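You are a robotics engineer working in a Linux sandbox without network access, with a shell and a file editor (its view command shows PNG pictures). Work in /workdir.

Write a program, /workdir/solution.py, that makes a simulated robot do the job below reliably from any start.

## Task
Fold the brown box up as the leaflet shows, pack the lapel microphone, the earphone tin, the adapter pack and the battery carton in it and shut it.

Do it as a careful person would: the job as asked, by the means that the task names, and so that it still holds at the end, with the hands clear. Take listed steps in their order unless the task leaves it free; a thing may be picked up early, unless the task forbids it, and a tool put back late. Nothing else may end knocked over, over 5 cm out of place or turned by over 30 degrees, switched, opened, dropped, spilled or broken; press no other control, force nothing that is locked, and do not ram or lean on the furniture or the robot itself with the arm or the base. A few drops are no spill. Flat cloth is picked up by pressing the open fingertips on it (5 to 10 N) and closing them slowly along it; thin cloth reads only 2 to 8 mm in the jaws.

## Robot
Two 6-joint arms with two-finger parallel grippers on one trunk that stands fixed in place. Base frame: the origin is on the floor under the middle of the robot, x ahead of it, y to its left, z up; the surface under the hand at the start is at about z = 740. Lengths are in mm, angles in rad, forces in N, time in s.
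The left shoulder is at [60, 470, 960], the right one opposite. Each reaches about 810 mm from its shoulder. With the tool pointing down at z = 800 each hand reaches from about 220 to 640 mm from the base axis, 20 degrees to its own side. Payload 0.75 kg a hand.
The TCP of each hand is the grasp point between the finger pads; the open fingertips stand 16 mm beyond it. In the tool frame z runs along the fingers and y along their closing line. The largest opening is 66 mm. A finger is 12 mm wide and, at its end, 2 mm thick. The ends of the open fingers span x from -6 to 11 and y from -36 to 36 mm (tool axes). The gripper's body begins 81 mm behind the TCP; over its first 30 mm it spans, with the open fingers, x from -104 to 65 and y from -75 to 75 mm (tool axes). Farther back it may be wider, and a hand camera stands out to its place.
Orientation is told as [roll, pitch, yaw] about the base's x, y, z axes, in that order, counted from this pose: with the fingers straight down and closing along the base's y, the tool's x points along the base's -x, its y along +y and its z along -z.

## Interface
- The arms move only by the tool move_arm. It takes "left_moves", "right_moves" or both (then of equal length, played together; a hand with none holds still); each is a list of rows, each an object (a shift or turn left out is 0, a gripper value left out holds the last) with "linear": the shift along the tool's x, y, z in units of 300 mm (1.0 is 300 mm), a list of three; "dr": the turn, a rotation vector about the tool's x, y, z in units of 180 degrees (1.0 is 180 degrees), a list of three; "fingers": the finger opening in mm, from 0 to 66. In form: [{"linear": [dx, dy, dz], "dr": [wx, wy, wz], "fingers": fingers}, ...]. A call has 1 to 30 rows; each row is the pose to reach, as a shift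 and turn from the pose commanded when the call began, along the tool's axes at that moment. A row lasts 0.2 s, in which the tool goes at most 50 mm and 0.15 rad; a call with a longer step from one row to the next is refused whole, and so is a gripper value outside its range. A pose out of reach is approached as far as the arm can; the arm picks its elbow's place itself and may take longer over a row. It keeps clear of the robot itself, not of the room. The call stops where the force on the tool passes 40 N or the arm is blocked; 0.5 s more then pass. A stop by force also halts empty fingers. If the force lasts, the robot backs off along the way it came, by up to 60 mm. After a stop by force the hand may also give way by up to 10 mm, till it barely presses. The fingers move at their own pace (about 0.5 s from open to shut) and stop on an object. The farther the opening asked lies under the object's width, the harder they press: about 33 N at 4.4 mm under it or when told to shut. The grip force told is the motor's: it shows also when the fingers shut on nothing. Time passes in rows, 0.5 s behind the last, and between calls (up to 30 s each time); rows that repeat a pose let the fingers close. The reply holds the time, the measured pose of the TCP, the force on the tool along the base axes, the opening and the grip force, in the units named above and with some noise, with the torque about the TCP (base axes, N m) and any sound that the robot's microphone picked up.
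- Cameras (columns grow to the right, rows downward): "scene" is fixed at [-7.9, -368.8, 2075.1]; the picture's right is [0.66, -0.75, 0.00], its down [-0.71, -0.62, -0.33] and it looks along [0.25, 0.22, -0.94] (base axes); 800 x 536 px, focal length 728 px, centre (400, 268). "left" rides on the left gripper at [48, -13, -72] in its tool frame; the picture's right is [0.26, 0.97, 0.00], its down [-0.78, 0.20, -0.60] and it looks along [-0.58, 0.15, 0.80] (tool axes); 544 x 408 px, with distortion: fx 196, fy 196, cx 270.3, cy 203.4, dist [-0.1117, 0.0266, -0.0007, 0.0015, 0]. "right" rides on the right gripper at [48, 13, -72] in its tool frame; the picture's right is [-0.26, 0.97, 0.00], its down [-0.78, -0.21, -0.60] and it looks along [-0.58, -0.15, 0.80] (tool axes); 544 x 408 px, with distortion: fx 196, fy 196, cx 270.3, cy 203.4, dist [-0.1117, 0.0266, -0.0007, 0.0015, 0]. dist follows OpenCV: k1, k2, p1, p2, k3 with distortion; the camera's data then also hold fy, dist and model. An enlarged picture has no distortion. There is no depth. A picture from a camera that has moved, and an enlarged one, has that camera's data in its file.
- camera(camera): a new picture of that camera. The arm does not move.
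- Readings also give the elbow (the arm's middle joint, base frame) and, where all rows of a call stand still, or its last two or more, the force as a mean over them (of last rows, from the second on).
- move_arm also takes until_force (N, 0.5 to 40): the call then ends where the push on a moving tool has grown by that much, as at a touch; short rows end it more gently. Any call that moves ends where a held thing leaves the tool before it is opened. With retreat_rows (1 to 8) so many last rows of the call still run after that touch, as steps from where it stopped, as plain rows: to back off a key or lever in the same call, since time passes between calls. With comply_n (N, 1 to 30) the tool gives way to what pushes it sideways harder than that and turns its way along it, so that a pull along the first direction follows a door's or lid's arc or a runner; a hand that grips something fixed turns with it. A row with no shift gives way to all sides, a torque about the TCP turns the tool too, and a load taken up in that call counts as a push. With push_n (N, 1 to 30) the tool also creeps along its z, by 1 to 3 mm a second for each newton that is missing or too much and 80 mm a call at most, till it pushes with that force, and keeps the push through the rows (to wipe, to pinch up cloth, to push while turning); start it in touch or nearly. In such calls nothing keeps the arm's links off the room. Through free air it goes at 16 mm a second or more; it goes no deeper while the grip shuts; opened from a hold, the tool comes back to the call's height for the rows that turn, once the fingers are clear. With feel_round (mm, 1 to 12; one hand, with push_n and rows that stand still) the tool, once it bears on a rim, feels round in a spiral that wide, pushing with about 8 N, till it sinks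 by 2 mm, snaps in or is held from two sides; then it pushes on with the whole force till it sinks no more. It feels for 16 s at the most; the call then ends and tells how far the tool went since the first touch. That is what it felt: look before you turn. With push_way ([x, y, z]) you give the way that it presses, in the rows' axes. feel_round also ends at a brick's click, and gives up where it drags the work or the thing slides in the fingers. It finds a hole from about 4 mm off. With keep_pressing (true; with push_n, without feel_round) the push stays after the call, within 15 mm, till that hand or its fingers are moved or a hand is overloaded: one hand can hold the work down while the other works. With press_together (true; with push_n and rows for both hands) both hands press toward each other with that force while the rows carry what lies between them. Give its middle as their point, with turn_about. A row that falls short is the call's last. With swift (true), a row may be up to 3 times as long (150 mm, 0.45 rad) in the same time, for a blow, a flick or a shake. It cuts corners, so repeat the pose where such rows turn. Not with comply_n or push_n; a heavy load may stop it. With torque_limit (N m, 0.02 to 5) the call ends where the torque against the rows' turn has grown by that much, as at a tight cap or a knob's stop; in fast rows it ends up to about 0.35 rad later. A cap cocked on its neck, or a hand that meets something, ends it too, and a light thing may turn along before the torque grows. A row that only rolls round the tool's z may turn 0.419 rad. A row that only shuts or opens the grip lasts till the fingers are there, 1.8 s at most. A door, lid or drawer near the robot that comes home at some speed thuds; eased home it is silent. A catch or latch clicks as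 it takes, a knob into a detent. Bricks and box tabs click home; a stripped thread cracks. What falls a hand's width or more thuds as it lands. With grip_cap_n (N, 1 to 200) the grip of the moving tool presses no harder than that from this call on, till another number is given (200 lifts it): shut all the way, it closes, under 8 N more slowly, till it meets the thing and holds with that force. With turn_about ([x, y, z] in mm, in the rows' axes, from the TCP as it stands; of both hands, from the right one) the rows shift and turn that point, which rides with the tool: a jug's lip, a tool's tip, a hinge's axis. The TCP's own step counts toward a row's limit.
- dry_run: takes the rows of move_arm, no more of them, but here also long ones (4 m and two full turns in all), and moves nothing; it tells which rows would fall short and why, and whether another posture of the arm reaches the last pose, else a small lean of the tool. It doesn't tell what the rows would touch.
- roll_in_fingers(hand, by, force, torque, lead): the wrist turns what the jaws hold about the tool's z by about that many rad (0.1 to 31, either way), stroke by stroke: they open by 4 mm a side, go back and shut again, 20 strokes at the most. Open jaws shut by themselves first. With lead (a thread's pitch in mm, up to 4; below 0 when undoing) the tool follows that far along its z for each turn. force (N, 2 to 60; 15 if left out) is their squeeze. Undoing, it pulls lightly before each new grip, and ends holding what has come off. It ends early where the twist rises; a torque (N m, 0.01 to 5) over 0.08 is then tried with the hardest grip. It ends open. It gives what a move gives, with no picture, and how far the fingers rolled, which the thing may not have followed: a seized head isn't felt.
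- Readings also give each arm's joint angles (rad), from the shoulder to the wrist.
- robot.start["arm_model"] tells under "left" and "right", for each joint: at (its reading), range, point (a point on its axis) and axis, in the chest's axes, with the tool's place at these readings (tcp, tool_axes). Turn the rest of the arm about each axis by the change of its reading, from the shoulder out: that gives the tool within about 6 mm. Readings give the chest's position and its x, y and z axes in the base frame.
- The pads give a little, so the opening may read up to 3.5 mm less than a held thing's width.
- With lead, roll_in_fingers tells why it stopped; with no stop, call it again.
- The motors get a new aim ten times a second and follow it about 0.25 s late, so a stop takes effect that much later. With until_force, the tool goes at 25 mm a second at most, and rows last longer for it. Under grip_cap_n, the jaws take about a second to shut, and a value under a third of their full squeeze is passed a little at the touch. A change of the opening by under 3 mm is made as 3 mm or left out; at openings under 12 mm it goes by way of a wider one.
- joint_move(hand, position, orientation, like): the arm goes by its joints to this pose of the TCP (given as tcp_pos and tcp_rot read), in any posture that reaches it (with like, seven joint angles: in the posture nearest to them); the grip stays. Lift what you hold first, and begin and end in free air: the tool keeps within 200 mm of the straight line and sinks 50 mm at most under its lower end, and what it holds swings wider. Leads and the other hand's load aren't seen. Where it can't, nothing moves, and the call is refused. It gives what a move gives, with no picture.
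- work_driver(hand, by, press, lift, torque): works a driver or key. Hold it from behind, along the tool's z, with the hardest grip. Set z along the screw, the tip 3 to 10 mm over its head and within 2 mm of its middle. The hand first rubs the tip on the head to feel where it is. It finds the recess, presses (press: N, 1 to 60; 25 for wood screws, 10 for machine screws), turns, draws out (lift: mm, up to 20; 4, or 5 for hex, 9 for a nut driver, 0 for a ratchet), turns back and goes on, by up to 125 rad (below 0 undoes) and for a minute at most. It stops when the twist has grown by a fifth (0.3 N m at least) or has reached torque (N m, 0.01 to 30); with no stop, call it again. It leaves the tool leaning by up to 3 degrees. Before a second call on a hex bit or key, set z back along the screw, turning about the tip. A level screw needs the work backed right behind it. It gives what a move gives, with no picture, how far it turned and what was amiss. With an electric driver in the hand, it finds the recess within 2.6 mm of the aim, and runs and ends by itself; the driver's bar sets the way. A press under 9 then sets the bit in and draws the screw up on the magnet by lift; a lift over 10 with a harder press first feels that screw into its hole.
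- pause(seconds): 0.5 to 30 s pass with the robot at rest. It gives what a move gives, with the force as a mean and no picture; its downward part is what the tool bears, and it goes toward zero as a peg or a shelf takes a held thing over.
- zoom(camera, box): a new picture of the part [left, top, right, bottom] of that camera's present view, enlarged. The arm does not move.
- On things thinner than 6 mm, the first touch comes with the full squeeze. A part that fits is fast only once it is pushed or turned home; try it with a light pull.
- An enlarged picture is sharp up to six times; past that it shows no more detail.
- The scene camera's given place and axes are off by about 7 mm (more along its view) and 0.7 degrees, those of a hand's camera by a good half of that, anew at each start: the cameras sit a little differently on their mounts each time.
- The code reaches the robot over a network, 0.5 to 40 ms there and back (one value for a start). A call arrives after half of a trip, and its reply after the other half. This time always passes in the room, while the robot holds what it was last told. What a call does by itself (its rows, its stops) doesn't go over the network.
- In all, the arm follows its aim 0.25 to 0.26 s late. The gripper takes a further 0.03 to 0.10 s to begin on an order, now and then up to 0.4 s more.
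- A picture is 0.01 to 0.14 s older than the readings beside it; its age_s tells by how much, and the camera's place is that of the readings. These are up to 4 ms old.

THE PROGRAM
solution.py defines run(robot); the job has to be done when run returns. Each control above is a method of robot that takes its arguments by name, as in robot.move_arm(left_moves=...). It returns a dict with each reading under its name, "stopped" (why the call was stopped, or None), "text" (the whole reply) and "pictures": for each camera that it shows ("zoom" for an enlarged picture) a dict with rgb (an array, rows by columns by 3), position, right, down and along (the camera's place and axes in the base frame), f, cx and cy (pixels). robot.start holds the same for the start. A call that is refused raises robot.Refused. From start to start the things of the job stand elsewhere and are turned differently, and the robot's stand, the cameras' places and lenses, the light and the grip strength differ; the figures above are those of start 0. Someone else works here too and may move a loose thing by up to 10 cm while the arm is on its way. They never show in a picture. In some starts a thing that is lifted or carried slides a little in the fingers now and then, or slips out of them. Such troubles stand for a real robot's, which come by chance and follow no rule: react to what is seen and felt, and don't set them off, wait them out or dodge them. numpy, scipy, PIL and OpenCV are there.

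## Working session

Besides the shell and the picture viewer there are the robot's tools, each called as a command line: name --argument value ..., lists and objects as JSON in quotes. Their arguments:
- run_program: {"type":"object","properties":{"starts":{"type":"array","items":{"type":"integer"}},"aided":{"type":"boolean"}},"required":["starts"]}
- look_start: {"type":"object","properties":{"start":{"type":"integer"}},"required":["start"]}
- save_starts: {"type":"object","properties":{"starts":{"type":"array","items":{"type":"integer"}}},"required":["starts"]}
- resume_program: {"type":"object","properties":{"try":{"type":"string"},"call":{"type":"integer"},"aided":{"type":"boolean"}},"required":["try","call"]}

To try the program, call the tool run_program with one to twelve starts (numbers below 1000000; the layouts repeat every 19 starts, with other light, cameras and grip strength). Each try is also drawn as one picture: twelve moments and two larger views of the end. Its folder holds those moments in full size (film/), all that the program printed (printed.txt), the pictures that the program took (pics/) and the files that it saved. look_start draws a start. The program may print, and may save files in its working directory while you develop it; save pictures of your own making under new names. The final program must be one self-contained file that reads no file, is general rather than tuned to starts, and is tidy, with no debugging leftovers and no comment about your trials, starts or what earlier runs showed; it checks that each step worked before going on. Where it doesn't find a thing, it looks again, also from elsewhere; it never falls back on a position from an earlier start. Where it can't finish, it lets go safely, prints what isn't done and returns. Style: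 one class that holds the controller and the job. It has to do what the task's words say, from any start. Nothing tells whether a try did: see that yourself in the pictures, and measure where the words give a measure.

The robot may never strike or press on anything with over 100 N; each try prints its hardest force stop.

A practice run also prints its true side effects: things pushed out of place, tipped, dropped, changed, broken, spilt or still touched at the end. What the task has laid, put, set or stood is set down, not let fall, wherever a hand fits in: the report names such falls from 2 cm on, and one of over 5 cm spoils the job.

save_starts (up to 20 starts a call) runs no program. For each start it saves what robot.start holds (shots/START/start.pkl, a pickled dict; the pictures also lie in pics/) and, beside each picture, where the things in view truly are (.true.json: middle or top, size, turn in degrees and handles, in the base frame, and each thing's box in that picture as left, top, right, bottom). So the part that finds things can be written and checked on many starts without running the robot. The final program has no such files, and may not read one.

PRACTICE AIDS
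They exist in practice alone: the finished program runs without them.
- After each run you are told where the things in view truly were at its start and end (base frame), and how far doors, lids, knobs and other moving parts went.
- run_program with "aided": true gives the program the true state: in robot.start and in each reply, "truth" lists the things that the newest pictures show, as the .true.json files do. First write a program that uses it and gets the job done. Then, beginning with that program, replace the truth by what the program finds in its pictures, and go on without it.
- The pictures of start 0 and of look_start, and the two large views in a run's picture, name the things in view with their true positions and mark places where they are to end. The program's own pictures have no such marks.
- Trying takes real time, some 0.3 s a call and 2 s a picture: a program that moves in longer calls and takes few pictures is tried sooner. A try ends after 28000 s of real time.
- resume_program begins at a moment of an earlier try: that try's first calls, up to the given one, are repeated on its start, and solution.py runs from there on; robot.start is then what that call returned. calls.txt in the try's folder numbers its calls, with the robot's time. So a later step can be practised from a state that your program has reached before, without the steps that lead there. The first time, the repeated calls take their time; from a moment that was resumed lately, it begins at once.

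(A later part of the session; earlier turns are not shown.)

```bash
cd /workdir && ./outs.sh 8 b | head -250
```

```text
== runs/090_start104
    hidden left [0. 0.]
    hidden right [0.47 0.34 0.11 0.  ]
    cal rms 1.1 f box [475.01  35.06 740.  ] 5.67
      study lapel microphone 0.34 0.3 [[1.0, 0.0, 0.0, 33.74], [-0.0, 1.0, 0.0, -31.07], [0.0, 0.0, 1.0, 14.0]]
     find 770 adapter pack scene 1.99 [ -66. -227.] 25 (TRUE, [-52.0, -217.0, 14.0], 0)
      study adapter pack 0.48 0.46 [[1.0, 0.01, 0.0, -51.37], [-0.01, 1.0, 0.0, -216.11], [0.0, 0.0, 1.0, 13.5]]
      study adapter pack 0.53 0.51 [[1.0, 0.02, 0.0, -38.58], [-0.02, 1.0, 0.0, -31.34], [0.0, 0.0, 1.0, 13.5]]
      study lapel microphone 0.39 0.35 [[1.0, 0.0, 0.0, 33.98], [-0.0, 1.0, 0.0, -29.17], [0.0, 0.0, 1.0, 14.0]]
      study adapter pack 0.63 0.48 [[1.0, 0.0, 0.0, -37.39], [-0.0, 1.0, 0.0, -31.32], [0.0, 0.0, 1.0, 13.5]]
  shut 872 -> 426 -53 1.0 {back wall: 87, lid: 98, flap: 87} 
    The box is folded, packed and shut.
  steps 27 slides 2
== runs/090_start170
    hidden left [0. 0.]
    hidden right [0.88 0.06 0.01 0.03]
    cal rms 0.64  box [448.02  61.46 740.  ] -3.29
  prise_side_far_14 87 -> 429 92 3.6  misfit 0.07 TRUE {far side: 11}
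   -> 429 92 3.6  misfit 0.10 TRUE {far side: 11}
   -> 429 92 3.6  misfit 0.08 TRUE {far side: 11}
      study battery carton 0.85 0.65 [[1.0, -0.0, 0.0, -34.22], [0.0, 1.0, 0.0, 42.43], [0.0, 0.0, 1.0, 12.5]]
  shut 765 -> 432 -47 0.8 {back wall: 87, lid: 94, flap: 87} TRUE {near back ear: 90}
    The box is folded, packed and shut.
  steps 27 slides 2
== runs/090_start237
    hidden left [0. 0.]
    hidden right [0. 0. 0. 0.]
    cal rms 0.46  box [477.22  34.8  740.  ] 5.62
    Backing off: stopped in row 5 (right hand): the held thing left the tool; the commanded pose is now the measured one
  fetch_battery_carton 647 -> 432 -53 -0.2  
      study battery carton 0.77 0.56 [[1.0, -0.01, 0.0, -35.17], [0.01, 1.0, 0.0, 44.18], [0.0, 0.0, 1.0, 12.5]]
      study battery carton 0.84 0.62 [[1.0, -0.02, 0.0, -35.17], [0.02, 1.0, 0.0, 44.52], [0.0, 0.0, 1.0, 12.5]]
  shut 689 -> 429 -52 -0.2 {back wall: 88, lid: 90, flap: 87} TRUE {lid: 95, near back ear: 89}
    The box is folded, packed and shut.
  steps 26 slides 1
== runs/090_start245
    hidden left [0. 0.]
    hidden right [0.79 0.46 0.43 0.29]
    cal rms 0.7 f box [435.63  40.91 740.  ] -3.47
   -> 434 40 -3.6  misfit 0.09
   -> 435 40 -3.6  misfit 0.16
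   -> 434 40 -3.6  misfit 0.09
   -> 434 40 -3.6 {near side: -4} misfit 0.08
   -> 434 44 -3.5  TRUE {xy: [-0.0, 4.0]}
  slide 49 -> 436 86 0.3  misfit 0.12
   -> 437 86 0.3  misfit 0.17
   -> 436 86 0.3  misfit 0.12
   -> 436 86 0.4 {near side: -4} misfit 0.10 TRUE {near side: 0}
   -> 435 91 0.4  TRUE {xy: [-0.0, 6.0]}
  prise_side_near_14 84 -> 439 88 0.2 {near side: 12} misfit 0.03
  prise_side_far_14 112 -> 434 90 3.6 {near side: -4} misfit 0.11 TRUE {near side: 14, far side: 11}
   -> 435 89 3.6  misfit 0.13 TRUE {near side: 14, far side: 11}
   -> 434 90 3.6  misfit 0.12 TRUE {near side: 14, far side: 11}
   -> 434 89 3.8 {far side: 11} misfit 0.06 TRUE {near side: 14}
   -> 433 92 3.8 {near side: 13, far side: 4} TRUE {far side: 11, xy: [0.0, 4.0]}
  prise_side_far_16 152 -> 429 90 7.4 {near side: -4, far side: 19, far wing: 2} misfit 0.04 TRUE {near side: 14, xy: [2.0, 2.0]}
   -> 429 90 7.4 {near side: 11} misfit 0.15 TRUE {xy: [2.0, 2.0]}
   -> 429 90 7.4 {near side: -3} misfit 0.04 TRUE {near side: 14, xy: [2.0, 2.0]}
   -> 429 90 7.4 {near back ear: 71, far wing: -1} misfit 0.03 TRUE {near back ear: 0, near side: 14, xy: [2.0, 2.0]}
  slide 184 -> 435 90 0.4 {near back ear: 1} misfit 0.13 TRUE {near side: 14, xy: [1.0, 2.0]}
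   -> 435 90 0.4 {near back ear: 71} misfit 0.15 TRUE {near back ear: 0, near side: 14, xy: [1.0, 2.0]}
   -> 435 90 0.4 {near back ear: 2} misfit 0.13 TRUE {near side: 14, xy: [1.0, 2.0]}
   -> 435 90 0.4  misfit 0.13 TRUE {near side: 14, xy: [1.0, 2.0]}
   -> 433 91 0.4 {near back ear: 71} TRUE {near back ear: 0, near side: 14, xy: [-1.0, 3.0]}
  fold_side_near 216 -> 440 91 -0.7 {near side: 88, near front ear: -26, near back ear: -29} TRUE {xy: [3.0, 4.0]}
  fold_side_far 253 -> 438 93 0.4 {far side: 92, far front ear: -28, far back ear: -26} TRUE {xy: [2.0, 3.0]}
  turn_ear_in_near_front 290 -> 439 92 0.3 {near side: 84, near front ear: 83} TRUE {near front ear: 88, xy: [2.0, 2.0]}
  turn_ear_in_far_front 319 -> 439 91 0.3 {far front ear: 86} TRUE {near front ear: 88, xy: [2.0, 2.0]}
  turn_ear_in_near_back 349 -> 441 93 0.3 {near back ear: 91} TRUE {near back ear: 86, near front ear: 87, xy: [2.0, 2.0]}
  turn_ear_in_far_back 376 -> 442 94 0.3 {far back ear: 88} TRUE {near back ear: 86, near front ear: 87, xy: [2.0, 2.0]}
    [prise_front_14] STOP 426 stopped in row 4 (right hand): the force on the too
    [prise_front_16] STOP 457 stopped in row 3 (right hand): the force on the too
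  prise_front_16 437 -> 447 94 0.8  TRUE {xy: [2.0, 2.0]}
    [prise_front_18] STOP 485 stopped in row 1 (right hand): the force on the too
  prise_front_18 468 -> 448 93 0.8  
  fold_front_raise_front_wall 496 -> 450 93 0.7 {inner wall: -3} TRUE {near back ear: 86, inner wall: 1, xy: [1.0, 2.0]}
  prise_front_14 534 -> 454 93 1.2 {inner wall: 3} TRUE {near back ear: 86, near front ear: 88, inner wall: 8, xy: [2.0, 3.0]}
  fold_front_raise_front_wall 583 -> 435 89 0.5 {front wall: 51, wall top: 44, inner wall: 13} TRUE {near front ear: 88, wall top: 48}
    [fold_front_roll_front_wall] STOP 653 stopped in row 1 (left hand): the force on the tool
  tow 664 -> 429 -53 -0.4 {front wall: 90, wall top: 80, inner wall: 99, near front ear: 90, far front ear: 90} misfit 0.03
     find 866 lapel microphone hand 0.19 [ 156. -192.] 9 (TRUE, [152.0, -197.0, 14.0], 0)
     find 873 lapel microphone hand 0.5 [ 156. -193.] 10 (TRUE, [152.0, -197.0, 14.0], 0)
     find 895 lapel microphone hand 0.54 [ 34. -24.] 180 (TRUE, [32.0, -30.0, 13.0], 0)
     find 898 lapel microphone hand 0.05 [ 36. -28.] 180 (TRUE, [32.0, -30.0, 13.0], 0)
      study lapel microphone 0.54 0.5 [[-1.0, 0.01, 0.0, 34.99], [-0.01, -1.0, 0.0, -27.0], [0.0, 0.0, 1.0, 14.0]]
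     find 906 earphone tin hand 0.04 [  76. -201.] 169 (TRUE, [71.0, -207.0, 14.0], 0)
     find 910 earphone tin hand 1.23 [  53. -147.] 96 (TRUE, [143.0, -187.0, 14.0], 0)
    Backing off: the jaws have missed the earphone tin
     find 926 earphone tin hand 0.04 [ 147. -179.] 5 (TRUE, [141.0, -187.0, 14.0], 0)
     find 933 earphone tin hand 0.12 [ 147. -179.] 180 (TRUE, [141.0, -187.0, 14.0], 0)
  fetch_earphone_tin 923 -> 430 -53 -0.5  
     find 954 adapter pack hand 0.17 [  -2. -212.] 4 (TRUE, [-6.0, -215.0, 14.0], 0)
     find 961 adapter pack hand 0.09 [  -1. -212.] 3 (TRUE, [-6.0, -215.0, 14.0], 0)
     find 977 adapter pack scene 1.63 [-41. -32.] 178
     find 981 adapter pack hand 1.87 [-27. -31.] 158 (TRUE, [-40.0, -32.0, 13.0], 0)
     find 983 adapter pack hand 0.82 [-39. -28.] 179 (TRUE, [-40.0, -32.0, 13.0], 0)
      study adapter pack 1.22 1.05 [[-1.0, -0.02, 0.0, -37.0], [0.02, -1.0, 0.0, -31.01], [0.0, 0.0, 1.0, 13.5]]
     find 1017 lapel microphone scene 1.77 [ 32. -29.] 176
     find 1023 lapel microphone hand 0.37 [ 34. -22.] -180 (TRUE, [32.0, -30.0, 13.0], 0)
     find 1026 lapel microphone hand 0.04 [ 36. -27.] 180 (TRUE, [32.0, -30.0, 13.0], 0)
      study lapel microphone 0.58 0.5 [[-1.0, 0.0, 0.0, 34.98], [-0.0, -1.0, 0.0, -27.01], [0.0, 0.0, 1.0, 14.0]]
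     find 1038 adapter pack hand 0.58 [-37. -25.] -177 (TRUE, [-40.0, -32.0, 13.0], 0)
      study adapter pack 0.92 0.68 [[1.0, -0.01, 0.0, -38.26], [0.01, 1.0, 0.0, -29.55], [0.0, 0.0, 1.0, 13.5]]
  shut 1046 -> 428 -56 -0.9 {back wall: 87, lid: 110, flap: 90} TRUE {lid: 94, flap: 85, near back ear: 89}
    The box is folded, packed and shut.
  steps 33 slides 3
== runs/090_start277
    hidden left [0.99 0.39]
    hidden right [0. 0. 0. 0.]
    cal rms 0.87  box [404.48  21.73 740.  ] -3.08
  tip_tray 438 -> 431 -54 -1.0 {back wall: 15} 
      study battery carton 0.65 0.46 [[1.0, -0.0, 0.0, -35.68], [0.0, 1.0, 0.0, 42.94], [0.0, 0.0, 1.0, 12.5]]
      study battery carton 0.64 0.51 [[-1.0, 0.01, 0.0, -35.62], [-0.01, -1.0, 0.0, 42.25], [0.0, 0.0, 1.0, 12.5]]
  shut 705 -> 437 -51 0.5 {back wall: 90, lid: 95, flap: 87} TRUE {near back ear: 90}
    The box is folded, packed and shut.
  steps 27 slides 2
== runs/090_start300
    hidden left [0. 0.]
    hidden right [0.07 0.   0.   0.  ]
    cal rms 0.96  box [469.52   0.1  740.  ] 1.23
  shut 693 -> 423 -62 0.2 {back wall: 88, lid: 97, flap: 87} TRUE {near back ear: 89}
    The box is folded, packed and shut.
  steps 25 slides 1
== runs/090_start337
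    hidden left [0. 0.]
    hidden right [0.06 0.   0.   0.  ]
    cal rms 0.72  box [424.05  29.71 740.  ] -6.69
    [slide] STOP 247 stopped in row 1 (left hand): the force on the tool
  shut 759 -> 426 -50 1.5 {back wall: 87, lid: 98, flap: 87} TRUE {near back ear: 89}
    The box is folded, packed and shut.
  steps 28 slides 3
== runs/090_start9
    hidden left [0. 0.]
    hidden right [0.42 0.21 0.   0.  ]
    cal rms 0.58  box [477.62  34.8  740.  ] 5.54
      study lapel microphone 0.45 0.34 [[1.0, 0.01, 0.0, 34.79], [-0.01, 1.0, 0.0, -25.42], [0.0, 0.0, 1.0, 14.0]]
     find 733 adapter pack scene 1.7 [-37. -32.] -1
      study adapter pack 0.74 0.57 [[1.0, 0.01, 0.0, -35.93], [-0.01, 1.0, 0.0, -31.78], [0.0, 0.0, 1.0, 13.5]]
    Backing off: the battery carton has been moved
  fetch_battery_carton 763 -> 430 -52 1.7  
      study lapel microphone 0.49 0.38 [[1.0, 0.0, 0.0, 34.46], [-0.0, 1.0, 0.0, -25.2], [0.0, 0.0, 1.0, 14.0]]
     find 802 adapter pack scene 1.75 [-36. -26.] 3 (TRUE, [-36.0, -32.0, 13.0], 0)
     find 807 adapter pack hand 0.66 [-35. -28.] 4 (TRUE, [-36.0, -32.0, 13.0], 0)
      study adapter pack 1.02 0.5 [[0.98, 0.01, 0.22, -37.52], [-0.02, 1.0, 0.06, -32.19], [-0.21, -0.07, 0.97, 22.09]]
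     find 817 battery carton hand 1.81 [-21.  43.] 176 (TRUE, [-36.0, 45.0, 12.0], 0)
      study battery carton 1.24 0.98 [[1.0, 0.01, 0.0, -36.95], [-0.01, 1.0, 0.0, 44.67], [0.0, 0.0, 1.0, 12.5]]
  shut 825 -> 428 -56 1.7 {back wall: 86, lid: 98, flap: 87} 
    The box is folded, packed and shut.
  steps 28 slides 2
```

```bash
cd /workdir && cat final.py && wc -l src/* && cat src/0_head.txt src/a_geom.py
```

```text
"""Builds the clean solution.py from src without the development hooks."""
import glob, re, subprocess
text=open('/workdir/src/0_head.txt').read()+''.join(open(f).read() for f in sorted(glob.glob('/workdir/src/[a-f]_*.py')))
keep=('print(f"Backing off','print("The box is','print(f"Stopped','print(f"Couldn')
out=[]
for l in text.split('\n'):
    s=l.strip()
    if re.match(r'self\.(note|\w+_note)\(',s) or s.startswith('self.frame =') or (s.startswith('print(') and not s.startswith(keep)): continue
    out.append(l)
text='\n'.join(out).rstrip('\n')+'\n\n\ndef run(robot):\n    BoxPacker(robot).job()\n'
text=re.sub(r'\n{4,}','\n\n\n',text)
assert not re.search(r'note\b|self\.frame|truth|pickle|open\(',text), re.findall(r'.*(?:note\b|self\.frame|truth|pickle|open\().*',text)
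open('/workdir/solution.py','w').write(text); compile(text,'solution.py','exec'); print(len(text.split('\n')),'lines; longest',max(map(len,text.split('\n'))))
    10 src/0_head.txt
   181 src/a_geom.py
   227 src/b_blank.py
   173 src/b_fit.py
    90 src/b_goods.py
   369 src/c_core.py
   374 src/d_fold.py
    95 src/dev.py
   148 src/e_goods.py
   155 src/e_lid.py
   224 src/f_job.py
  2046 total
"""Folds a flat mailer blank into a box, packs four things in it and shuts it.

All three cameras first look at the flat blank, which gives its place, the cameras' true places and
the errors of the joints' readings. One hand then holds the card down while the other prises each
panel off the table and bends it so far that it springs back to where it belongs. The lid's wings
and flap are creased while the table still backs the lid. After each step a model of the box is
fitted to the scene camera's picture, and the step is repeated unless it has worked.

Lengths are in mm and forces in N; fold angles and hand styles are in degrees, other angles in rad.
"""
import re
from collections import namedtuple
from functools import cache, partial

import cv2
import numpy as np
from scipy.interpolate import interp1d
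from scipy.ndimage import gaussian_filter, map_coordinates
from scipy.optimize import least_squares
from scipy.spatial.transform import Rotation

# ---------------------------------------------------------------- rigid motions

DOWN = np.diag([-1.0, 1.0, -1.0])


def rx(a):
    c, s = np.cos(a), np.sin(a)
    return np.array([[1, 0, 0], [0, c, -s], [0, s, c]])


def ry(a):
    c, s = np.cos(a), np.sin(a)
    return np.array([[c, 0, s], [0, 1, 0], [-s, 0, c]])


def rz(a):
    c, s = np.cos(a), np.sin(a)
    return np.array([[c, -s, 0], [s, c, 0], [0, 0, 1]])


def rotvec(R):
    return Rotation.from_matrix(R).as_rotvec()


def rotmat(w):
    return cv2.Rodrigues(np.asarray(w, float))[0]


def pose(R, p):
    T = np.eye(4)
    T[:3, :3] = R
    T[:3, 3] = p
    return T


def shift(p):
    return pose(np.eye(3), p)


def inv(T):
    return pose(T[:3, :3].T, -T[:3, :3].T @ T[:3, 3])


def carry(T, points):
    return np.asarray(points, float) @ T[:3, :3].T + T[:3, 3]


def unit(v):
    v = np.asarray(v, float)
    return v / np.linalg.norm(v)


def blend(A, B, f):
    turn = rotvec(A[:3, :3].T @ B[:3, :3])
    return pose(A[:3, :3] @ rotmat(f * turn), A[:3, 3] + f * (B[:3, 3] - A[:3, 3]))


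def apart(A, B):
    """Distance in mm and angle in rad between two poses."""
    return np.linalg.norm(A[:3, 3] - B[:3, 3]), np.linalg.norm(rotvec(A[:3, :3].T @ B[:3, :3]))


def nudged(T, x):
    """T shifted by x[:3] and turned by x[3:], a turn counting as mm at a lever of 200 mm."""
    return pose(rotmat(x[3:6] / 200) @ T[:3, :3], T[:3, 3] + x[:3])


def spread(values, along):
    """Values in between those of a list, at fractional indices."""
    return interp1d(np.arange(len(values)), np.asarray(values, float), axis=0)(along)


def yaw_of(T):
    return np.arctan2(T[1, 0], T[0, 0])


# ---------------------------------------------------------------- the arms

HANDS = ("left", "right")
MIRROR = {"left": -1.0, "right": 1.0}
SHOULDER = {"left": np.array([60.0, 470.0, 960.0]), "right": np.array([60.0, -470.0, 960.0])}
UPPER_ARM, FOREARM, WRIST_TO_TCP = np.array([60.0, 0.0, 300.0]), 300.0, 199.7
JOINT_LOW = np.array([-3.05, -1.81, 0.04, -3.05, -1.83, -3.05])
JOINT_HIGH = np.array([3.05, 1.22, 3.10, 3.05, 2.19, 3.05])
TIP = shift([2.5, 0.0, 16.0])          # the middle between the fingertips, from the TCP
HALF_TIP = 5.7                         # half a fingertip's width
FINGER = np.array([[x * (HALF_TIP + 0.3 * s), y, -s] for s in np.arange(0, 60, 0.5)      # its edges, from its tip
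                   for x in (-1, 1) for y in (0.105 * s, 2 + 0.443 * s)])
HAND = np.array([[x, s * y, z] for s in (-1, 1) for x, y, z in      # corners of the rail and the cameras, from the fingertips
                 [(-25, 76, -90), (20, 76, -90), (-25, 76, -115), (20, 76, -115), (-107, 25, -119), (-107, 25, -144),
                  (-65, 25, -162), (63, 25, -84), (63, 25, -109)]])
STAND = (180.0, 835.0)                 # x and z of the front top edge of the robot's own stand


def links(hand, q):
    """Pose of the TCP, and a point on each joint's axis with that axis."""
    s, shoulder = MIRROR[hand], SHOULDER[hand]
    R1 = rz(s * q[0])
    elbow = shoulder + R1 @ ry(q[1]) @ UPPER_ARM
    R3 = R1 @ ry(q[1] + q[2])
    wrist = elbow + FOREARM * R3[:, 2]
    R4 = R3 @ rz(s * q[3])
    R6 = R4 @ ry(q[4]) @ rz(s * q[5])
    points = np.array([shoulder, shoulder, elbow, wrist, wrist, wrist])
    axes = np.array([[0, 0, s], R1[:, 1], R1[:, 1], s * R3[:, 2], R4[:, 1], s * R6[:, 2]])
    return pose(R6, wrist + WRIST_TO_TCP * R6[:, 2]), points, axes


def forward(hand, q):
    return links(hand, q)[0]


def inverse(hand, T):
    """Joint angles for a pose of the TCP (elbow up, wrist unflipped), or None out of reach."""
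    s = MIRROR[hand]
    w = T[:3, 3] - WRIST_TO_TCP * T[:3, 2] - SHOULDER[hand]
    upper, crook = np.linalg.norm(UPPER_ARM), np.arctan2(UPPER_ARM[0], UPPER_ARM[2])
    c = (w @ w - upper ** 2 - FOREARM ** 2) / (2 * upper * FOREARM)
    if abs(c) > 1:
        return None
    bend, q1 = np.arccos(c), np.arctan2(w[1], w[0])
    lean = np.arctan2(np.hypot(w[0], w[1]), w[2]) - np.arctan2(FOREARM * np.sin(bend), upper + FOREARM * c)
    M = (rz(q1) @ ry(lean + bend)).T @ T[:3, :3]
    return np.array([s * q1, lean - crook, bend + crook, s * np.arctan2(M[1, 2], M[0, 2]),
                     np.arccos(np.clip(M[2, 2], -1, 1)), s * np.arctan2(M[2, 1], -M[2, 0])])


def jacobian(hand, q):
    """How the fingertips' middle shifts (mm) with each joint (rad)."""
    T, points, axes = links(hand, q)
    return np.cross(axes, (T @ TIP)[:3, 3] - points).T


def lag(hand, q, way):
    """By how much the joints stay behind their aim, from friction (`way` says where each last
    turned, from -1 to 1) and from the arm's weight."""
    reach = np.linalg.norm((links(hand, q)[1][3] - SHOULDER[hand])[:2]) / 500
    friction = np.array([0.12, 0.2 + 0.66 * reach, 0.4, 0.15, 0.18, 0.17])
    return np.radians(way * friction - [0, 1.05 * reach - 0.55, 0, -0.35 * MIRROR[hand], 0.2, 0])


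def ease(hand, tip):
    """How far a pose of the fingertips lies inside the arm's comfortable range; below 0 outside."""
    q = inverse(hand, tip @ inv(TIP))
    if q is None:
        return -30.0 - np.linalg.norm(carry(tip, [0, 0, -WRIST_TO_TCP - TIP[2, 3]]) - SHOULDER[hand]) / 100
    return np.degrees(min((q - JOINT_LOW).min() - 0.12, (JOINT_HIGH - q).min() - 0.12, q[2] - 0.75, q[4] - 0.26))


def winds_round(hand, tips):
    """Whether a joint would have to pass its stop between some poses of the fingertips."""
    joints = [q for q in (inverse(hand, tip @ inv(TIP)) for tip in tips) if q is not None]
    return any(abs(a - b).max() > 3.5 for a, b in zip(joints, joints[1:]))


def arm_shapes(hand, q):
    """Convex shapes, as lists of points, that hold the upper arm, the forearm and the hand."""
    T, (shoulder, _, elbow, wrist, *_), _ = links(hand, q)
    cube = 45 * (np.indices((2, 2, 2)).reshape(3, -1).T * 2 - 1)
    gripper = carry(T @ TIP, np.r_[1.1 * HAND, cube / [3, 1, 9]])
    return [np.r_[shoulder + 1.5 * cube, elbow + 1.7 * cube], np.r_[elbow + cube, wrist + cube], np.r_[wrist + cube, gripper]]


def aim(lean, heading, roll):
    """Tool axes: the fingers point `lean` degrees off straight down, toward `heading` (degrees
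    from +x); with roll 0 they close along y and with roll 90 along x, before the lean."""
    h = np.radians(heading)
    return rotmat(np.radians(lean) * np.array([np.sin(h), -np.cos(h), 0])) @ rz(np.radians(roll)) @ DOWN
```

```bash
cd /workdir && cat src/b_blank.py src/b_fit.py
```

```text
# ---------------------------------------------------------------- the blank
# Box frame: origin on the table under the middle of the floor panel, x across the blank and away
# from the robot, y along it toward the lid, z up.

TABLE = 740.0
CARD = 2.8
HALF_OUTLINE = [(76, 355.5), (87.7, 314.8), (93, 314.8), (93, 308), (133.3, 292.2), (133.3, 192.4),
                (122.5, 171.6), (109, 155.3), (99.5, 149.5), (93, 147.6), (93, 141.7), (97, 141.7), (97, 89),
                (100, 89), (100, 145.2), (134.4, 145.2), (143.8, 126), (143.8, 88.8), (145.6, 88.8),
                (145.6, -88.6), (143.8, -88.6), (143.8, -127.2), (134, -147.2), (100, -147.2), (100, -141),
                (94.2, -141), (90.8, -193.3), (70, -193.3), (69, -196.3), (37.5, -196.3), (36.5, -193.3)]
OUTLINE = np.array(HALF_OUTLINE + [(-x, y) for x, y in HALF_OUTLINE[::-1]])


def mirrored(half):
    return half + [(-x, y) for x, y in half[::-1]]


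# Each panel: the panel it hangs on, a point of its crease, the way from there to its free edge
# (degrees from +x) and its corners, all as they lie in the flat blank.
PANELS = {
    "floor": (None, (0, 0), 0, mirrored([(96.5, 91.6), (96.5, -91.6)])),
    "front wall": ("floor", (0, -91.6), -90, mirrored([(98, -91.6), (98, -140.5)])),
    "wall top": ("front wall", (0, -140.5), -90, mirrored([(94.2, -140.5), (94, -147.4)])),
    "inner wall": ("wall top", (0, -147.4), -90, mirrored([(94, -147.4), (90.8, -193.3)])),
    "back wall": ("floor", (0, 91.6), 90, mirrored([(97, 140.5), (97, 91.6)])),
    "lid": ("back wall", (0, 140.5), 90, mirrored([(92.5, 314), (92.5, 140.5)])),
    "flap": ("lid", (0, 314), 90, mirrored([(76, 355.5), (88, 314)])),
}
ENDS = {"near": -1, "far": 1}
for end, s in ENDS.items():
    for name, parent, crease, way, corners in [
            ("side", "floor", (96.5, 0), 90 - 90 * s, [(145.6, 88.6), (145.6, -88.6), (96.5, -88.6), (96.5, 88.6)]),
            ("front ear", end + " side", (122, -88.3), -90, [(143.8, -88.3), (143.8, -127.2), (134, -147.2), (100, -147.2), (100, -88.3)]),
            ("back ear", end + " side", (122, 88.3), 90, [(134.4, 145.2), (143.8, 126), (143.8, 88.3), (100, 88.3), (100, 145.2)]),
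            ("wing", "lid", (92, 227), 90 - 90 * s, [(133.3, 292.2), (133.3, 192.4), (122.5, 171.6), (109, 155.3), (99.5, 149.5), (92, 147.6), (92, 308.4)])]:
        PANELS[f"{end} {name}"] = (parent, (s * crease[0], crease[1]), way, [(s * x, y) for x, y in corners[::s]])


@cache
def crease_of(panel):
    """A crease's frame in the flat blank: x toward the free edge, y along the crease, z up."""
    _, point, way, _ = PANELS[panel]
    return pose(rz(np.radians(way)), [*point, CARD / 2])


def width_of(panel):
    """From a panel's crease to its free edge."""
    return carry(inv(crease_of(panel)), [(x, y, 0) for x, y in PANELS[panel][3]])[:, 0].max()


def sprung_back(angle):
    """The angle at which a panel rests after it was held at another for some seconds."""
    return 0.63 * (angle - 9)


def folded(angles):
    """For each panel, the motion from the flat blank to where these fold angles (degrees) put it."""
    motions = {"floor": np.eye(4)}
    for panel, (parent, *_) in PANELS.items():
        if parent:
            crease = crease_of(panel)
            motions[panel] = motions[parent] @ crease @ pose(ry(-np.radians(angles[panel])), 0) @ inv(crease)
    return motions


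def outline_samples(step=5.0):
    """Points along the flat blank's rim (box frame) with their outward normals."""
    points, normals = [], []
    for a, b in zip(OUTLINE, np.roll(OUTLINE, -1, 0)):
        length = np.linalg.norm(b - a)
        in_slit = a[0] == b[0] and 96 < abs(a[0]) < 101
        if length > 10 and not in_slit:
            t = (b - a) / length
            for f in np.linspace(3, length - 3, max(int(length / step), 2)):
                points.append([*(a + t * f), 0.0])
                normals.append([-t[1], t[0], 0.0])
    return np.array(points), np.array(normals)


# ---------------------------------------------------------------- pictures


def camera_pose(picture):
    u, _, vt = np.linalg.svd(np.column_stack([picture["right"], picture["down"], picture["along"]]))
    return pose(u @ vt, picture["position"])


def project(picture, camera, points):
    d = (points - camera[:3, 3]) @ camera[:3, :3]
    z = np.maximum(d[..., 2], 1e-3)
    x, y = d[..., 0] / z, d[..., 1] / z
    if "dist" in picture:
        k1, k2, p1, p2, k3 = picture["dist"]
        r = np.minimum(x * x + y * y, 9)
        g = 1 + r * (k1 + r * (k2 + r * k3))
        x, y = x * g + 2 * p1 * x * y + p2 * (r + 2 * x * x), y * g + p1 * (r + 2 * y * y) + 2 * p2 * x * y
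    return np.stack([picture["cx"] + picture["f"] * x, picture["cy"] + picture.get("fy", picture["f"]) * y], -1)


def sample(image, pixels):
    return map_coordinates(image, [pixels[..., 1] - 0.5, pixels[..., 0] - 0.5], order=1, mode="nearest")


def from_above(picture, camera, frame, xs, ys):
    """The picture laid on the xy plane of `frame`: row i is xs[i], column j is ys[j]."""
    x, y = np.meshgrid(xs, ys, indexing="ij")
    px = project(picture, camera, carry(frame, np.stack([x, y, 0 * x], -1))).astype(np.float32) - 0.5
    return cv2.remap(picture["rgb"], px[..., 0], px[..., 1], cv2.INTER_LINEAR)


def warmth(rgb):
    """Red against blue, whatever the brightness: about 0.3 on the card and 0 on the table."""
    a = rgb.astype(np.float32)
    return (a[..., 0] - a[..., 2]) / (a[..., 0] + a[..., 2] + 25)


def search_blank(picture, camera):
    """Coarse pose of the flat blank on the table, and how well it matches (1 is perfect)."""
    cell = 4.0
    xs, ys = np.arange(-100, 1100, cell), np.arange(-700, 800, cell)
    top = from_above(picture, camera, shift([0, 0, TABLE + CARD]), xs, ys)
    warm = warmth(top)
    lit = top.mean(2) > 45
    warm -= np.median(warm[lit & (abs(xs - 500) < 250)[:, None] & (abs(ys) < 450)[None]].clip(max=0.12))
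    score = (np.clip((warm - 0.09) / 0.04, -1, 1) * np.where(lit, 1, 0.3)).astype(np.float32)
    best, mid = (-np.inf,), 100
    for yaw in np.radians(np.arange(-50, 51, 2)):
        shape = np.zeros((2 * mid + 1, 2 * mid + 1), np.uint8)
        cv2.fillPoly(shape, [np.round((OUTLINE @ rz(yaw)[:2, :2].T)[:, ::-1] / cell + mid).astype(np.int32)], 1)
        ring = cv2.dilate(shape, np.ones((9, 9), np.uint8)) - shape
        match = cv2.matchTemplate(score, (shape / shape.sum() - ring / ring.sum()).astype(np.float32), cv2.TM_CCORR)
        i, j = np.unravel_index(match.argmax(), match.shape)
        best = max(best, (match[i, j] / 2, yaw, xs[i + mid], ys[j + mid]))
    return pose(rz(best[1]), [best[2], best[3], TABLE]), best[0]


def fit_rim(picture, camera, trust=0.01):
    """Refines a camera's pose in the box frame on the flat blank's rim; `trust` is how many pixels
    a shift of the camera by 1 mm counts. Gives the pose and its covariance, or None."""
    points, normals = outline_samples()
    rgb = picture["rgb"].astype(np.float32)
    brown, light = gaussian_filter(rgb[..., 0] - rgb[..., 2], 0.6), rgb.mean(2)
    height, width = light.shape
    x = np.zeros(6)
    for reach in (24, 16, 10, 6, 4, 3, 3):
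        T = nudged(camera, x)
        facing = ((T[:3, 3] - points) * normals).sum(1) > 0
        rim = points + np.outer(np.where(facing, 0, CARD), [0, 0, 1])
        px = project(picture, T, rim)
        along = project(picture, T, rim + np.cross(normals, [0, 0, 1])) - px
        n = np.c_[-along[:, 1], along[:, 0]] / (np.linalg.norm(along, axis=1)[:, None] + 1e-9)
        n *= np.sign(((project(picture, T, rim + normals) - px) * n).sum(1))[:, None]
        steps = np.arange(-reach - 3, reach + 3.01, 0.5)
        line = px[:, None] + steps[None, :, None] * n[:, None]
        b, lum = sample(brown, line), sample(light, line)
        fall = (b[:, :-4] - b[:, 4:])[:, 4:-4]
        i, k = np.arange(len(px)), np.clip(fall.argmax(1), 1, fall.shape[1] - 2)
        before, peak, after = fall[i, k - 1], fall[i, k], fall[i, k + 1]
        offset = steps[k + 6] + 0.5 * np.clip(0.5 * (before - after) / np.minimum(before - 2 * peak + after, -1e-6), -1, 1)
        ok = (px > 4).all(1) & (px < [width - 4, height - 4]).all(1) & ((rim - T[:3, 3]) @ T[:3, 2] > 20)
        ok &= (peak > 8) & (lum[i, k + 12] > 0.55 * lum[i, k]) & (b[i, k + 12] < b[i, k] - 0.2 * lum[i, k])
        if ok.sum() < 30:
            return None
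        seen = (px + offset[:, None] * n)[ok]

        def misses(x):
            off = ((project(picture, nudged(camera, x), rim[ok]) - seen) * n[ok]).sum(1)
            return np.r_[off, np.tile(trust * x[:3] / 10, 100), 0.01 * x[3:]]

        fit = least_squares(misses, x, loss="cauchy", f_scale=max(reach / 8, 0.4))
        x = fit.x
    if (abs(fit.fun[:ok.sum()]) < 0.8).mean() < 0.75:
        return None
    return nudged(camera, x), 0.25 * np.linalg.inv(fit.jac.T @ fit.jac)


FINGER_ENDS = [np.array([[-2.8, s * 33.2, 16], [8.4, s * 33.2, 16], [8.4, s * 35, 16]]) for s in (1, -1)]


def fingertip_bounds(pictures, mount):
    """For each open fingertip in a hand camera's view: some directions, and how far it reaches along them."""
    light = np.sort([p["rgb"].mean(2) for p in pictures], axis=0)[-2].astype(np.float32)
    fine = cv2.resize(light, None, fx=4, fy=4, interpolation=cv2.INTER_CUBIC)
    rows, columns = np.indices(fine.shape)
    bounds = []
    for end in FINGER_ENDS:
        middle = end.mean(0)
        tip, root = project(pictures[0], mount, np.array([middle, middle * [1, 1.1, 0]]))
        near = np.hypot(columns / 4 - tip[0], rows / 4 - tip[1]) < 30
        dark = near & (fine < np.percentile(fine[near], [4, 80]).mean())
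        _, labels, stats, _ = cv2.connectedComponentsWithStats(dark.astype(np.uint8))
        finger = labels == 1 + stats[1:, cv2.CC_STAT_AREA].argmax()
        ways = np.array([rz(a)[:2, :2] @ unit(tip - root) for a in np.radians([-50, -25, 0, 25, 50])])
        bounds.append((ways, ((np.c_[columns[finger], rows[finger]] + 0.5) / 4 @ ways.T).max(0)))
    return bounds


def free_strip(picture, camera, box):
    """The table's edge in front of the flat blank and the foot of the leaflet's stand behind it, each as
    x at y = 0 and a slope. They are the long straight lines nearest to the blank."""
    cell = 2.0
    xs, ys = np.arange(120, 900, cell), np.arange(-420, 420, cell)
    top = from_above(picture, camera, shift([0, 0, TABLE]), xs, ys).astype(float)
    unseen = np.uint8(top.max(2) == 0)
    corners = carry(box, np.c_[OUTLINE, 0 * OUTLINE[:, 0]])
    cv2.fillPoly(unseen, [np.round((corners[:, 1::-1] - [ys[0], xs[0]]) / cell).astype(np.int32)], 1)

    def lines(light, starts, span, slopes):
        """How the light rises across each of some lines, all along it."""
        rise = np.where(cv2.dilate(unseen, np.ones((7, 7), np.uint8)), np.nan, gaussian_filter(np.log(light + 12), (1, 3), order=(1, 0)))
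        y = np.arange(*span, 6.0)
        x = starts[:, None, None] + np.outer(slopes, y)
        return map_coordinates(rise, [(x - xs[0]) / cell, (0 * x + y - ys[0]) / cell], order=1)

    def nearest(strength, starts, slopes):
        first = np.argmax(strength.max(1) > 0.4 * strength.max())
        i, j = np.unravel_index(strength[first:first + 5].argmax(), (5, len(slopes)))
        return starts[first + i], slopes[j]

    starts, slopes = np.arange(box[0, 3] - 60, 160, -cell), np.linspace(-0.06, 0.06, 25)
    rises = np.ma.masked_invalid(lines(top[..., 2], starts, (-410, 410), slopes))      # the wooden rim is dark in blue
    edge = nearest(np.ma.median(rises, 2).filled(0) * np.minimum(rises.count(2) / 50, 1), starts, slopes)
    starts, slopes = np.arange(box[0, 3] + 130, 820, cell), np.linspace(-0.36, 0.36, 73)
    rises = np.nan_to_num(lines(top.mean(2), starts, (-120, 170), slopes))
    return edge, nearest(np.percentile(abs(rises), 35, axis=2), starts, slopes)

# ---------------------------------------------------------------- the half-folded box in a picture

FOLDS = [panel for panel in PANELS if panel != "floor"]
SLABS = [(panel, corners) for panel, (*_, corners) in PANELS.items()]
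SLABS += [("inner wall", [(s * 70, -193), (s * 69, -196.3), (s * 37.5, -196.3), (s * 36.5, -193)][::s]) for s in (1, -1)]


@cache
def slab_points(step=4.0):
    """The corners of both faces of all slabs, and points along their cut edges with the ways
    these face; each with the number of its slab."""
    corners, cuts = [], []
    flat = [np.float32(outline) for _, outline in SLABS]
    for i, outline in enumerate(flat):
        corners += [(i, x, y, z) for x, y in outline for z in (0, CARD)]
        for a, b in zip(outline, np.roll(outline, -1, 0)):
            out = unit([a[1] - b[1], b[0] - a[0]])
            out *= np.sign(out @ (a - outline.mean(0)))
            count = int(np.linalg.norm(b - a) / step)
            for p in a + np.outer((np.arange(count) + 0.5) / max(count, 1), b - a):
                if all(cv2.pointPolygonTest(other, tuple(p + out), False) < 0 for other in flat):
                    cuts.append((i, *p, CARD / 2, *out, 0))
    return np.array(corners), np.array(cuts)


def on_slabs(motions, rows, columns=slice(1, 4), moved=1):
    """Points or ways listed with the numbers of their slabs, carried by the slabs' motions."""
    M = motions[rows[:, 0].astype(int)]
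    return np.einsum("nij,nj->ni", M[:, :3, :3], rows[:, columns]) + moved * M[:, :3, 3]


def slab_motions(box, angles):
    motions = folded(angles)
    return box @ np.array([motions[panel] for panel, _ in SLABS])


def paint(picture, camera, motions):
    """Which slab (counted from 1) each pixel would show."""
    rows = slab_points()[0]
    corners = on_slabs(motions, rows)
    px = np.round(16 * (project(picture, camera, corners) - 0.5)).astype(np.int32)
    ends = np.searchsorted(rows[:, 0], np.arange(len(SLABS) + 1))
    shown = np.zeros(picture["rgb"].shape[:2], np.uint8)
    for i in np.argsort(np.add.reduceat(corners[:, 2], ends[:-1]) / np.diff(ends)):
        cv2.fillConvexPoly(shown, cv2.convexHull(px[ends[i]:ends[i + 1]]), int(i) + 1, shift=4)
    return shown


def covered(picture, camera, shapes):
    """The pixels that convex shapes, each given by points in the room, would cover."""
    mask = np.zeros(picture["rgb"].shape[:2], np.uint8)
    for points in shapes:
        px = project(picture, camera, np.asarray(points, float)).clip(-9999, 9999)
        cv2.fillConvexPoly(mask, cv2.convexHull(np.round(px).astype(np.int32)), 1)
    return mask > 0


def rays_of(picture, camera, px):
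    """The ways in the room along which pixels look."""
    flat = (px.reshape(-1, 1, 2) - [picture["cx"], picture["cy"]]) / [picture["f"], picture.get("fy", picture["f"])]
    if "dist" in picture:
        flat = cv2.undistortPoints(flat, np.eye(3), np.array(picture["dist"]))
    return flat.reshape(px.shape) @ camera[:3, :2].T + camera[:3, 2]


def at_height(camera, rays, z):
    """The x and y at which a camera's rays come down to a height."""
    return camera[:2, 3] + rays[..., :2] * (camera[2, 3] - z) / np.maximum(-rays[..., 2:], 1e-3)


def card_evidence(rgb, plain, ground, arms):
    """For each pixel, how much it looks like card (-1 to 1) and like a dark cut edge of it (0 to 1).
    `plain` marks where nothing else is as brown, `ground` the brownish floor of the room and `arms`
    where the robot's black arms may be in the way. Behind those, a pixel tells nothing."""
    def disc(size):
        return cv2.getStructuringElement(cv2.MORPH_ELLIPSE, (size, size))

    warm, light = warmth(cv2.GaussianBlur(rgb, (0, 0), 0.6)), np.log(rgb.mean(2, dtype=np.float32) + 10)
    top = max((plain & ~ground & (light > 4), light > 3), key=lambda mask: min(mask.sum(), 5000))
    top &= ~arms | (light > np.percentile(light[top], 80) - 0.5)
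    warm = (warm - np.percentile(warm[top], 25)) / 0.1 - 1
    black = arms & (warm < 0) & (light < np.percentile(light[top & (warm < 0)], 60) - 0.3)
    hidden = arms & (cv2.dilate(cv2.erode(black.astype(np.uint8), disc(7)), disc(23)) > 0)
    warm = np.where(ground, 1.8 * (warm - 0.4), warm)
    like = np.where((light < 3.2) | (warm > 4), np.minimum(warm, 0), 1.3 * warm).clip(-1, 1)
    dark = cv2.morphologyEx(light, cv2.MORPH_BLACKHAT, disc(7))
    dark = np.minimum(cv2.GaussianBlur(dark, (0, 0), 1) / 0.3, 1) * np.clip(2 * cv2.GaussianBlur(like, (0, 0), 1.5) + 0.8, 0, 1)
    like = 0.55 * like + 0.45 * cv2.dilate(like, np.ones((3, 3), np.uint8))      # painted slabs come out half a pixel too wide
    return np.where(hidden, 0, np.where(plain, like, np.minimum(like, -0.05))), np.where(hidden, 0.2, dark)


def likeness(picture, camera, evidence, box, angles):
    """How well a box so placed and folded explains the picture."""
    like, dark = evidence
    motions, cuts = slab_motions(box, angles), slab_points()[1]
    shown = paint(picture, camera, motions)
    points = on_slabs(motions, cuts)
    sight = camera[:3, 3] - points
    facing = (on_slabs(motions, cuts, slice(4, 7), 0) * sight).sum(1) / np.linalg.norm(sight, axis=1)
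    px = project(picture, camera, points)
    column, row = np.clip(px, 0, np.array(shown.shape[::-1]) - 1).astype(int).T
    expected = 0.7 * np.maximum(facing, 0) * (shown[row, column] == cuts[:, 0] + 1)
    return cv2.mean(like, shown)[0] * cv2.countNonZero(shown) + 25 * expected @ (sample(dark, px) - expected / 2)


def climb(score, x, moves, steps):
    """Goes uphill along the given moves, in ever smaller steps. Gives the score and the place."""
    best = score(x)
    for step in steps:
        for _ in range(12):
            before = best
            for move in moves:
                for sign in (step, -step):
                    gone = False
                    while (value := score(x + sign * move)) > best:
                        best, x, gone = value, x + sign * move, True
                    if gone:
                        break
            if best < before + 5:
                break
    return best, x


def fit_box(picture, camera, evidence, box, guesses, loose):
    """The box's pose and fold angles that explain a picture best. Each guess holds all angles, and
    the first is the likeliest. Only the `loose` angles may change; those on which the guesses differ
    are searched for most widely."""
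    known, guesses = guesses[0], np.array([[0, 0, 0] + [guess[fold] for fold in loose] for guess in guesses])
    doubtful = np.ptp(guesses, axis=0) > 1
    least = np.array([-70 if fold.endswith(" ear") else -4 for fold in loose])
    middle = carry(box, [0, 70 * np.cos(np.radians(known["back wall"])), 0])

    def unpack(x):
        return shift([*x[:2], 0] + middle) @ pose(rz(x[2] / 150), 0) @ shift(-middle) @ box, {**known, **dict(zip(loose, x[3:]))}

    def score(x):
        surprise = np.log1p(((x - guesses) / np.where(doubtful, 8, 3))[:, 3:] ** 2).sum(1) + 4 * (np.arange(len(guesses)) > 0)
        return likeness(picture, camera, evidence, *unpack(x)) - 20 * surprise.min() if (x[3:] >= least).all() else -np.inf

    def best(results):
        return max(results, key=lambda result: result[0])[1]

    placing = list(np.eye(3 + len(loose))[:3])
    bends = [{fold: 0.35 if fold in ("back wall", "lid") else 1} for fold in loose]
    bends += [{"back wall": 1, "lid": -1.2}, {"front wall": 1, "wall top": -1}, {"front wall": 1, "wall top": -2}, {"wall top": 2, "inner wall": -2.2}]
    bending = [np.r_[0, 0, 0, [bend.get(fold, 0) for fold in loose]] for bend in bends if set(bend) <= set(loose)]
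    starts = [climb(score, guess, placing, (16, 4, 1)) for guess in guesses]
    x = best(starts)
    if doubtful.any():
        tries = np.tile([x, guesses[0]], (50 * min(doubtful.sum(), 3) ** 2, 1))
        tries[:, doubtful] = np.random.default_rng(0).uniform(guesses.min(0) - 12, guesses.max(0) + 12, tries.shape)[:, doubtful]
        tries = [start for _, start in starts] + sorted(tries, key=score)[-3:]
        x = best(climb(score, start, placing + [bend for bend in bending if bend[doubtful].any()], (4, 1.5)) for start in tries)
    for _ in range(2):
        for i, fold in enumerate(loose):
            tries = np.tile(x, (64, 1))
            tries[1:, 3 + i] = np.linspace(least[i], 120, 63)
            x = max(tries, key=score)
        x = climb(score, x, placing + bending, (2, 1, 0.4))[1]
    return unpack(x)


def misfit(picture, camera, evidence, box, angles):
    """The share of a box's outline along which the picture shows no card inside or card outside,
    plus the share by which the arms hide more than half of it."""
    shown = paint(picture, camera, slab_motions(box, angles))
    solid, near, far = (shown > 0).astype(np.uint8), np.ones((7, 7), np.uint8), np.ones((15, 15), np.uint8)
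    inside = (cv2.erode(solid, near) > cv2.erode(solid, far)) & (shown != 1)
    outside = cv2.dilate(solid, far) > cv2.dilate(solid, near)
    if not outside.any():
        return 1.0
    within, without = evidence[0][inside], evidence[0][outside]
    return ((within < -0.5).sum() + (without > 0.5).sum()) / len(without) + max((without == 0).mean() - 0.5, 0)
```

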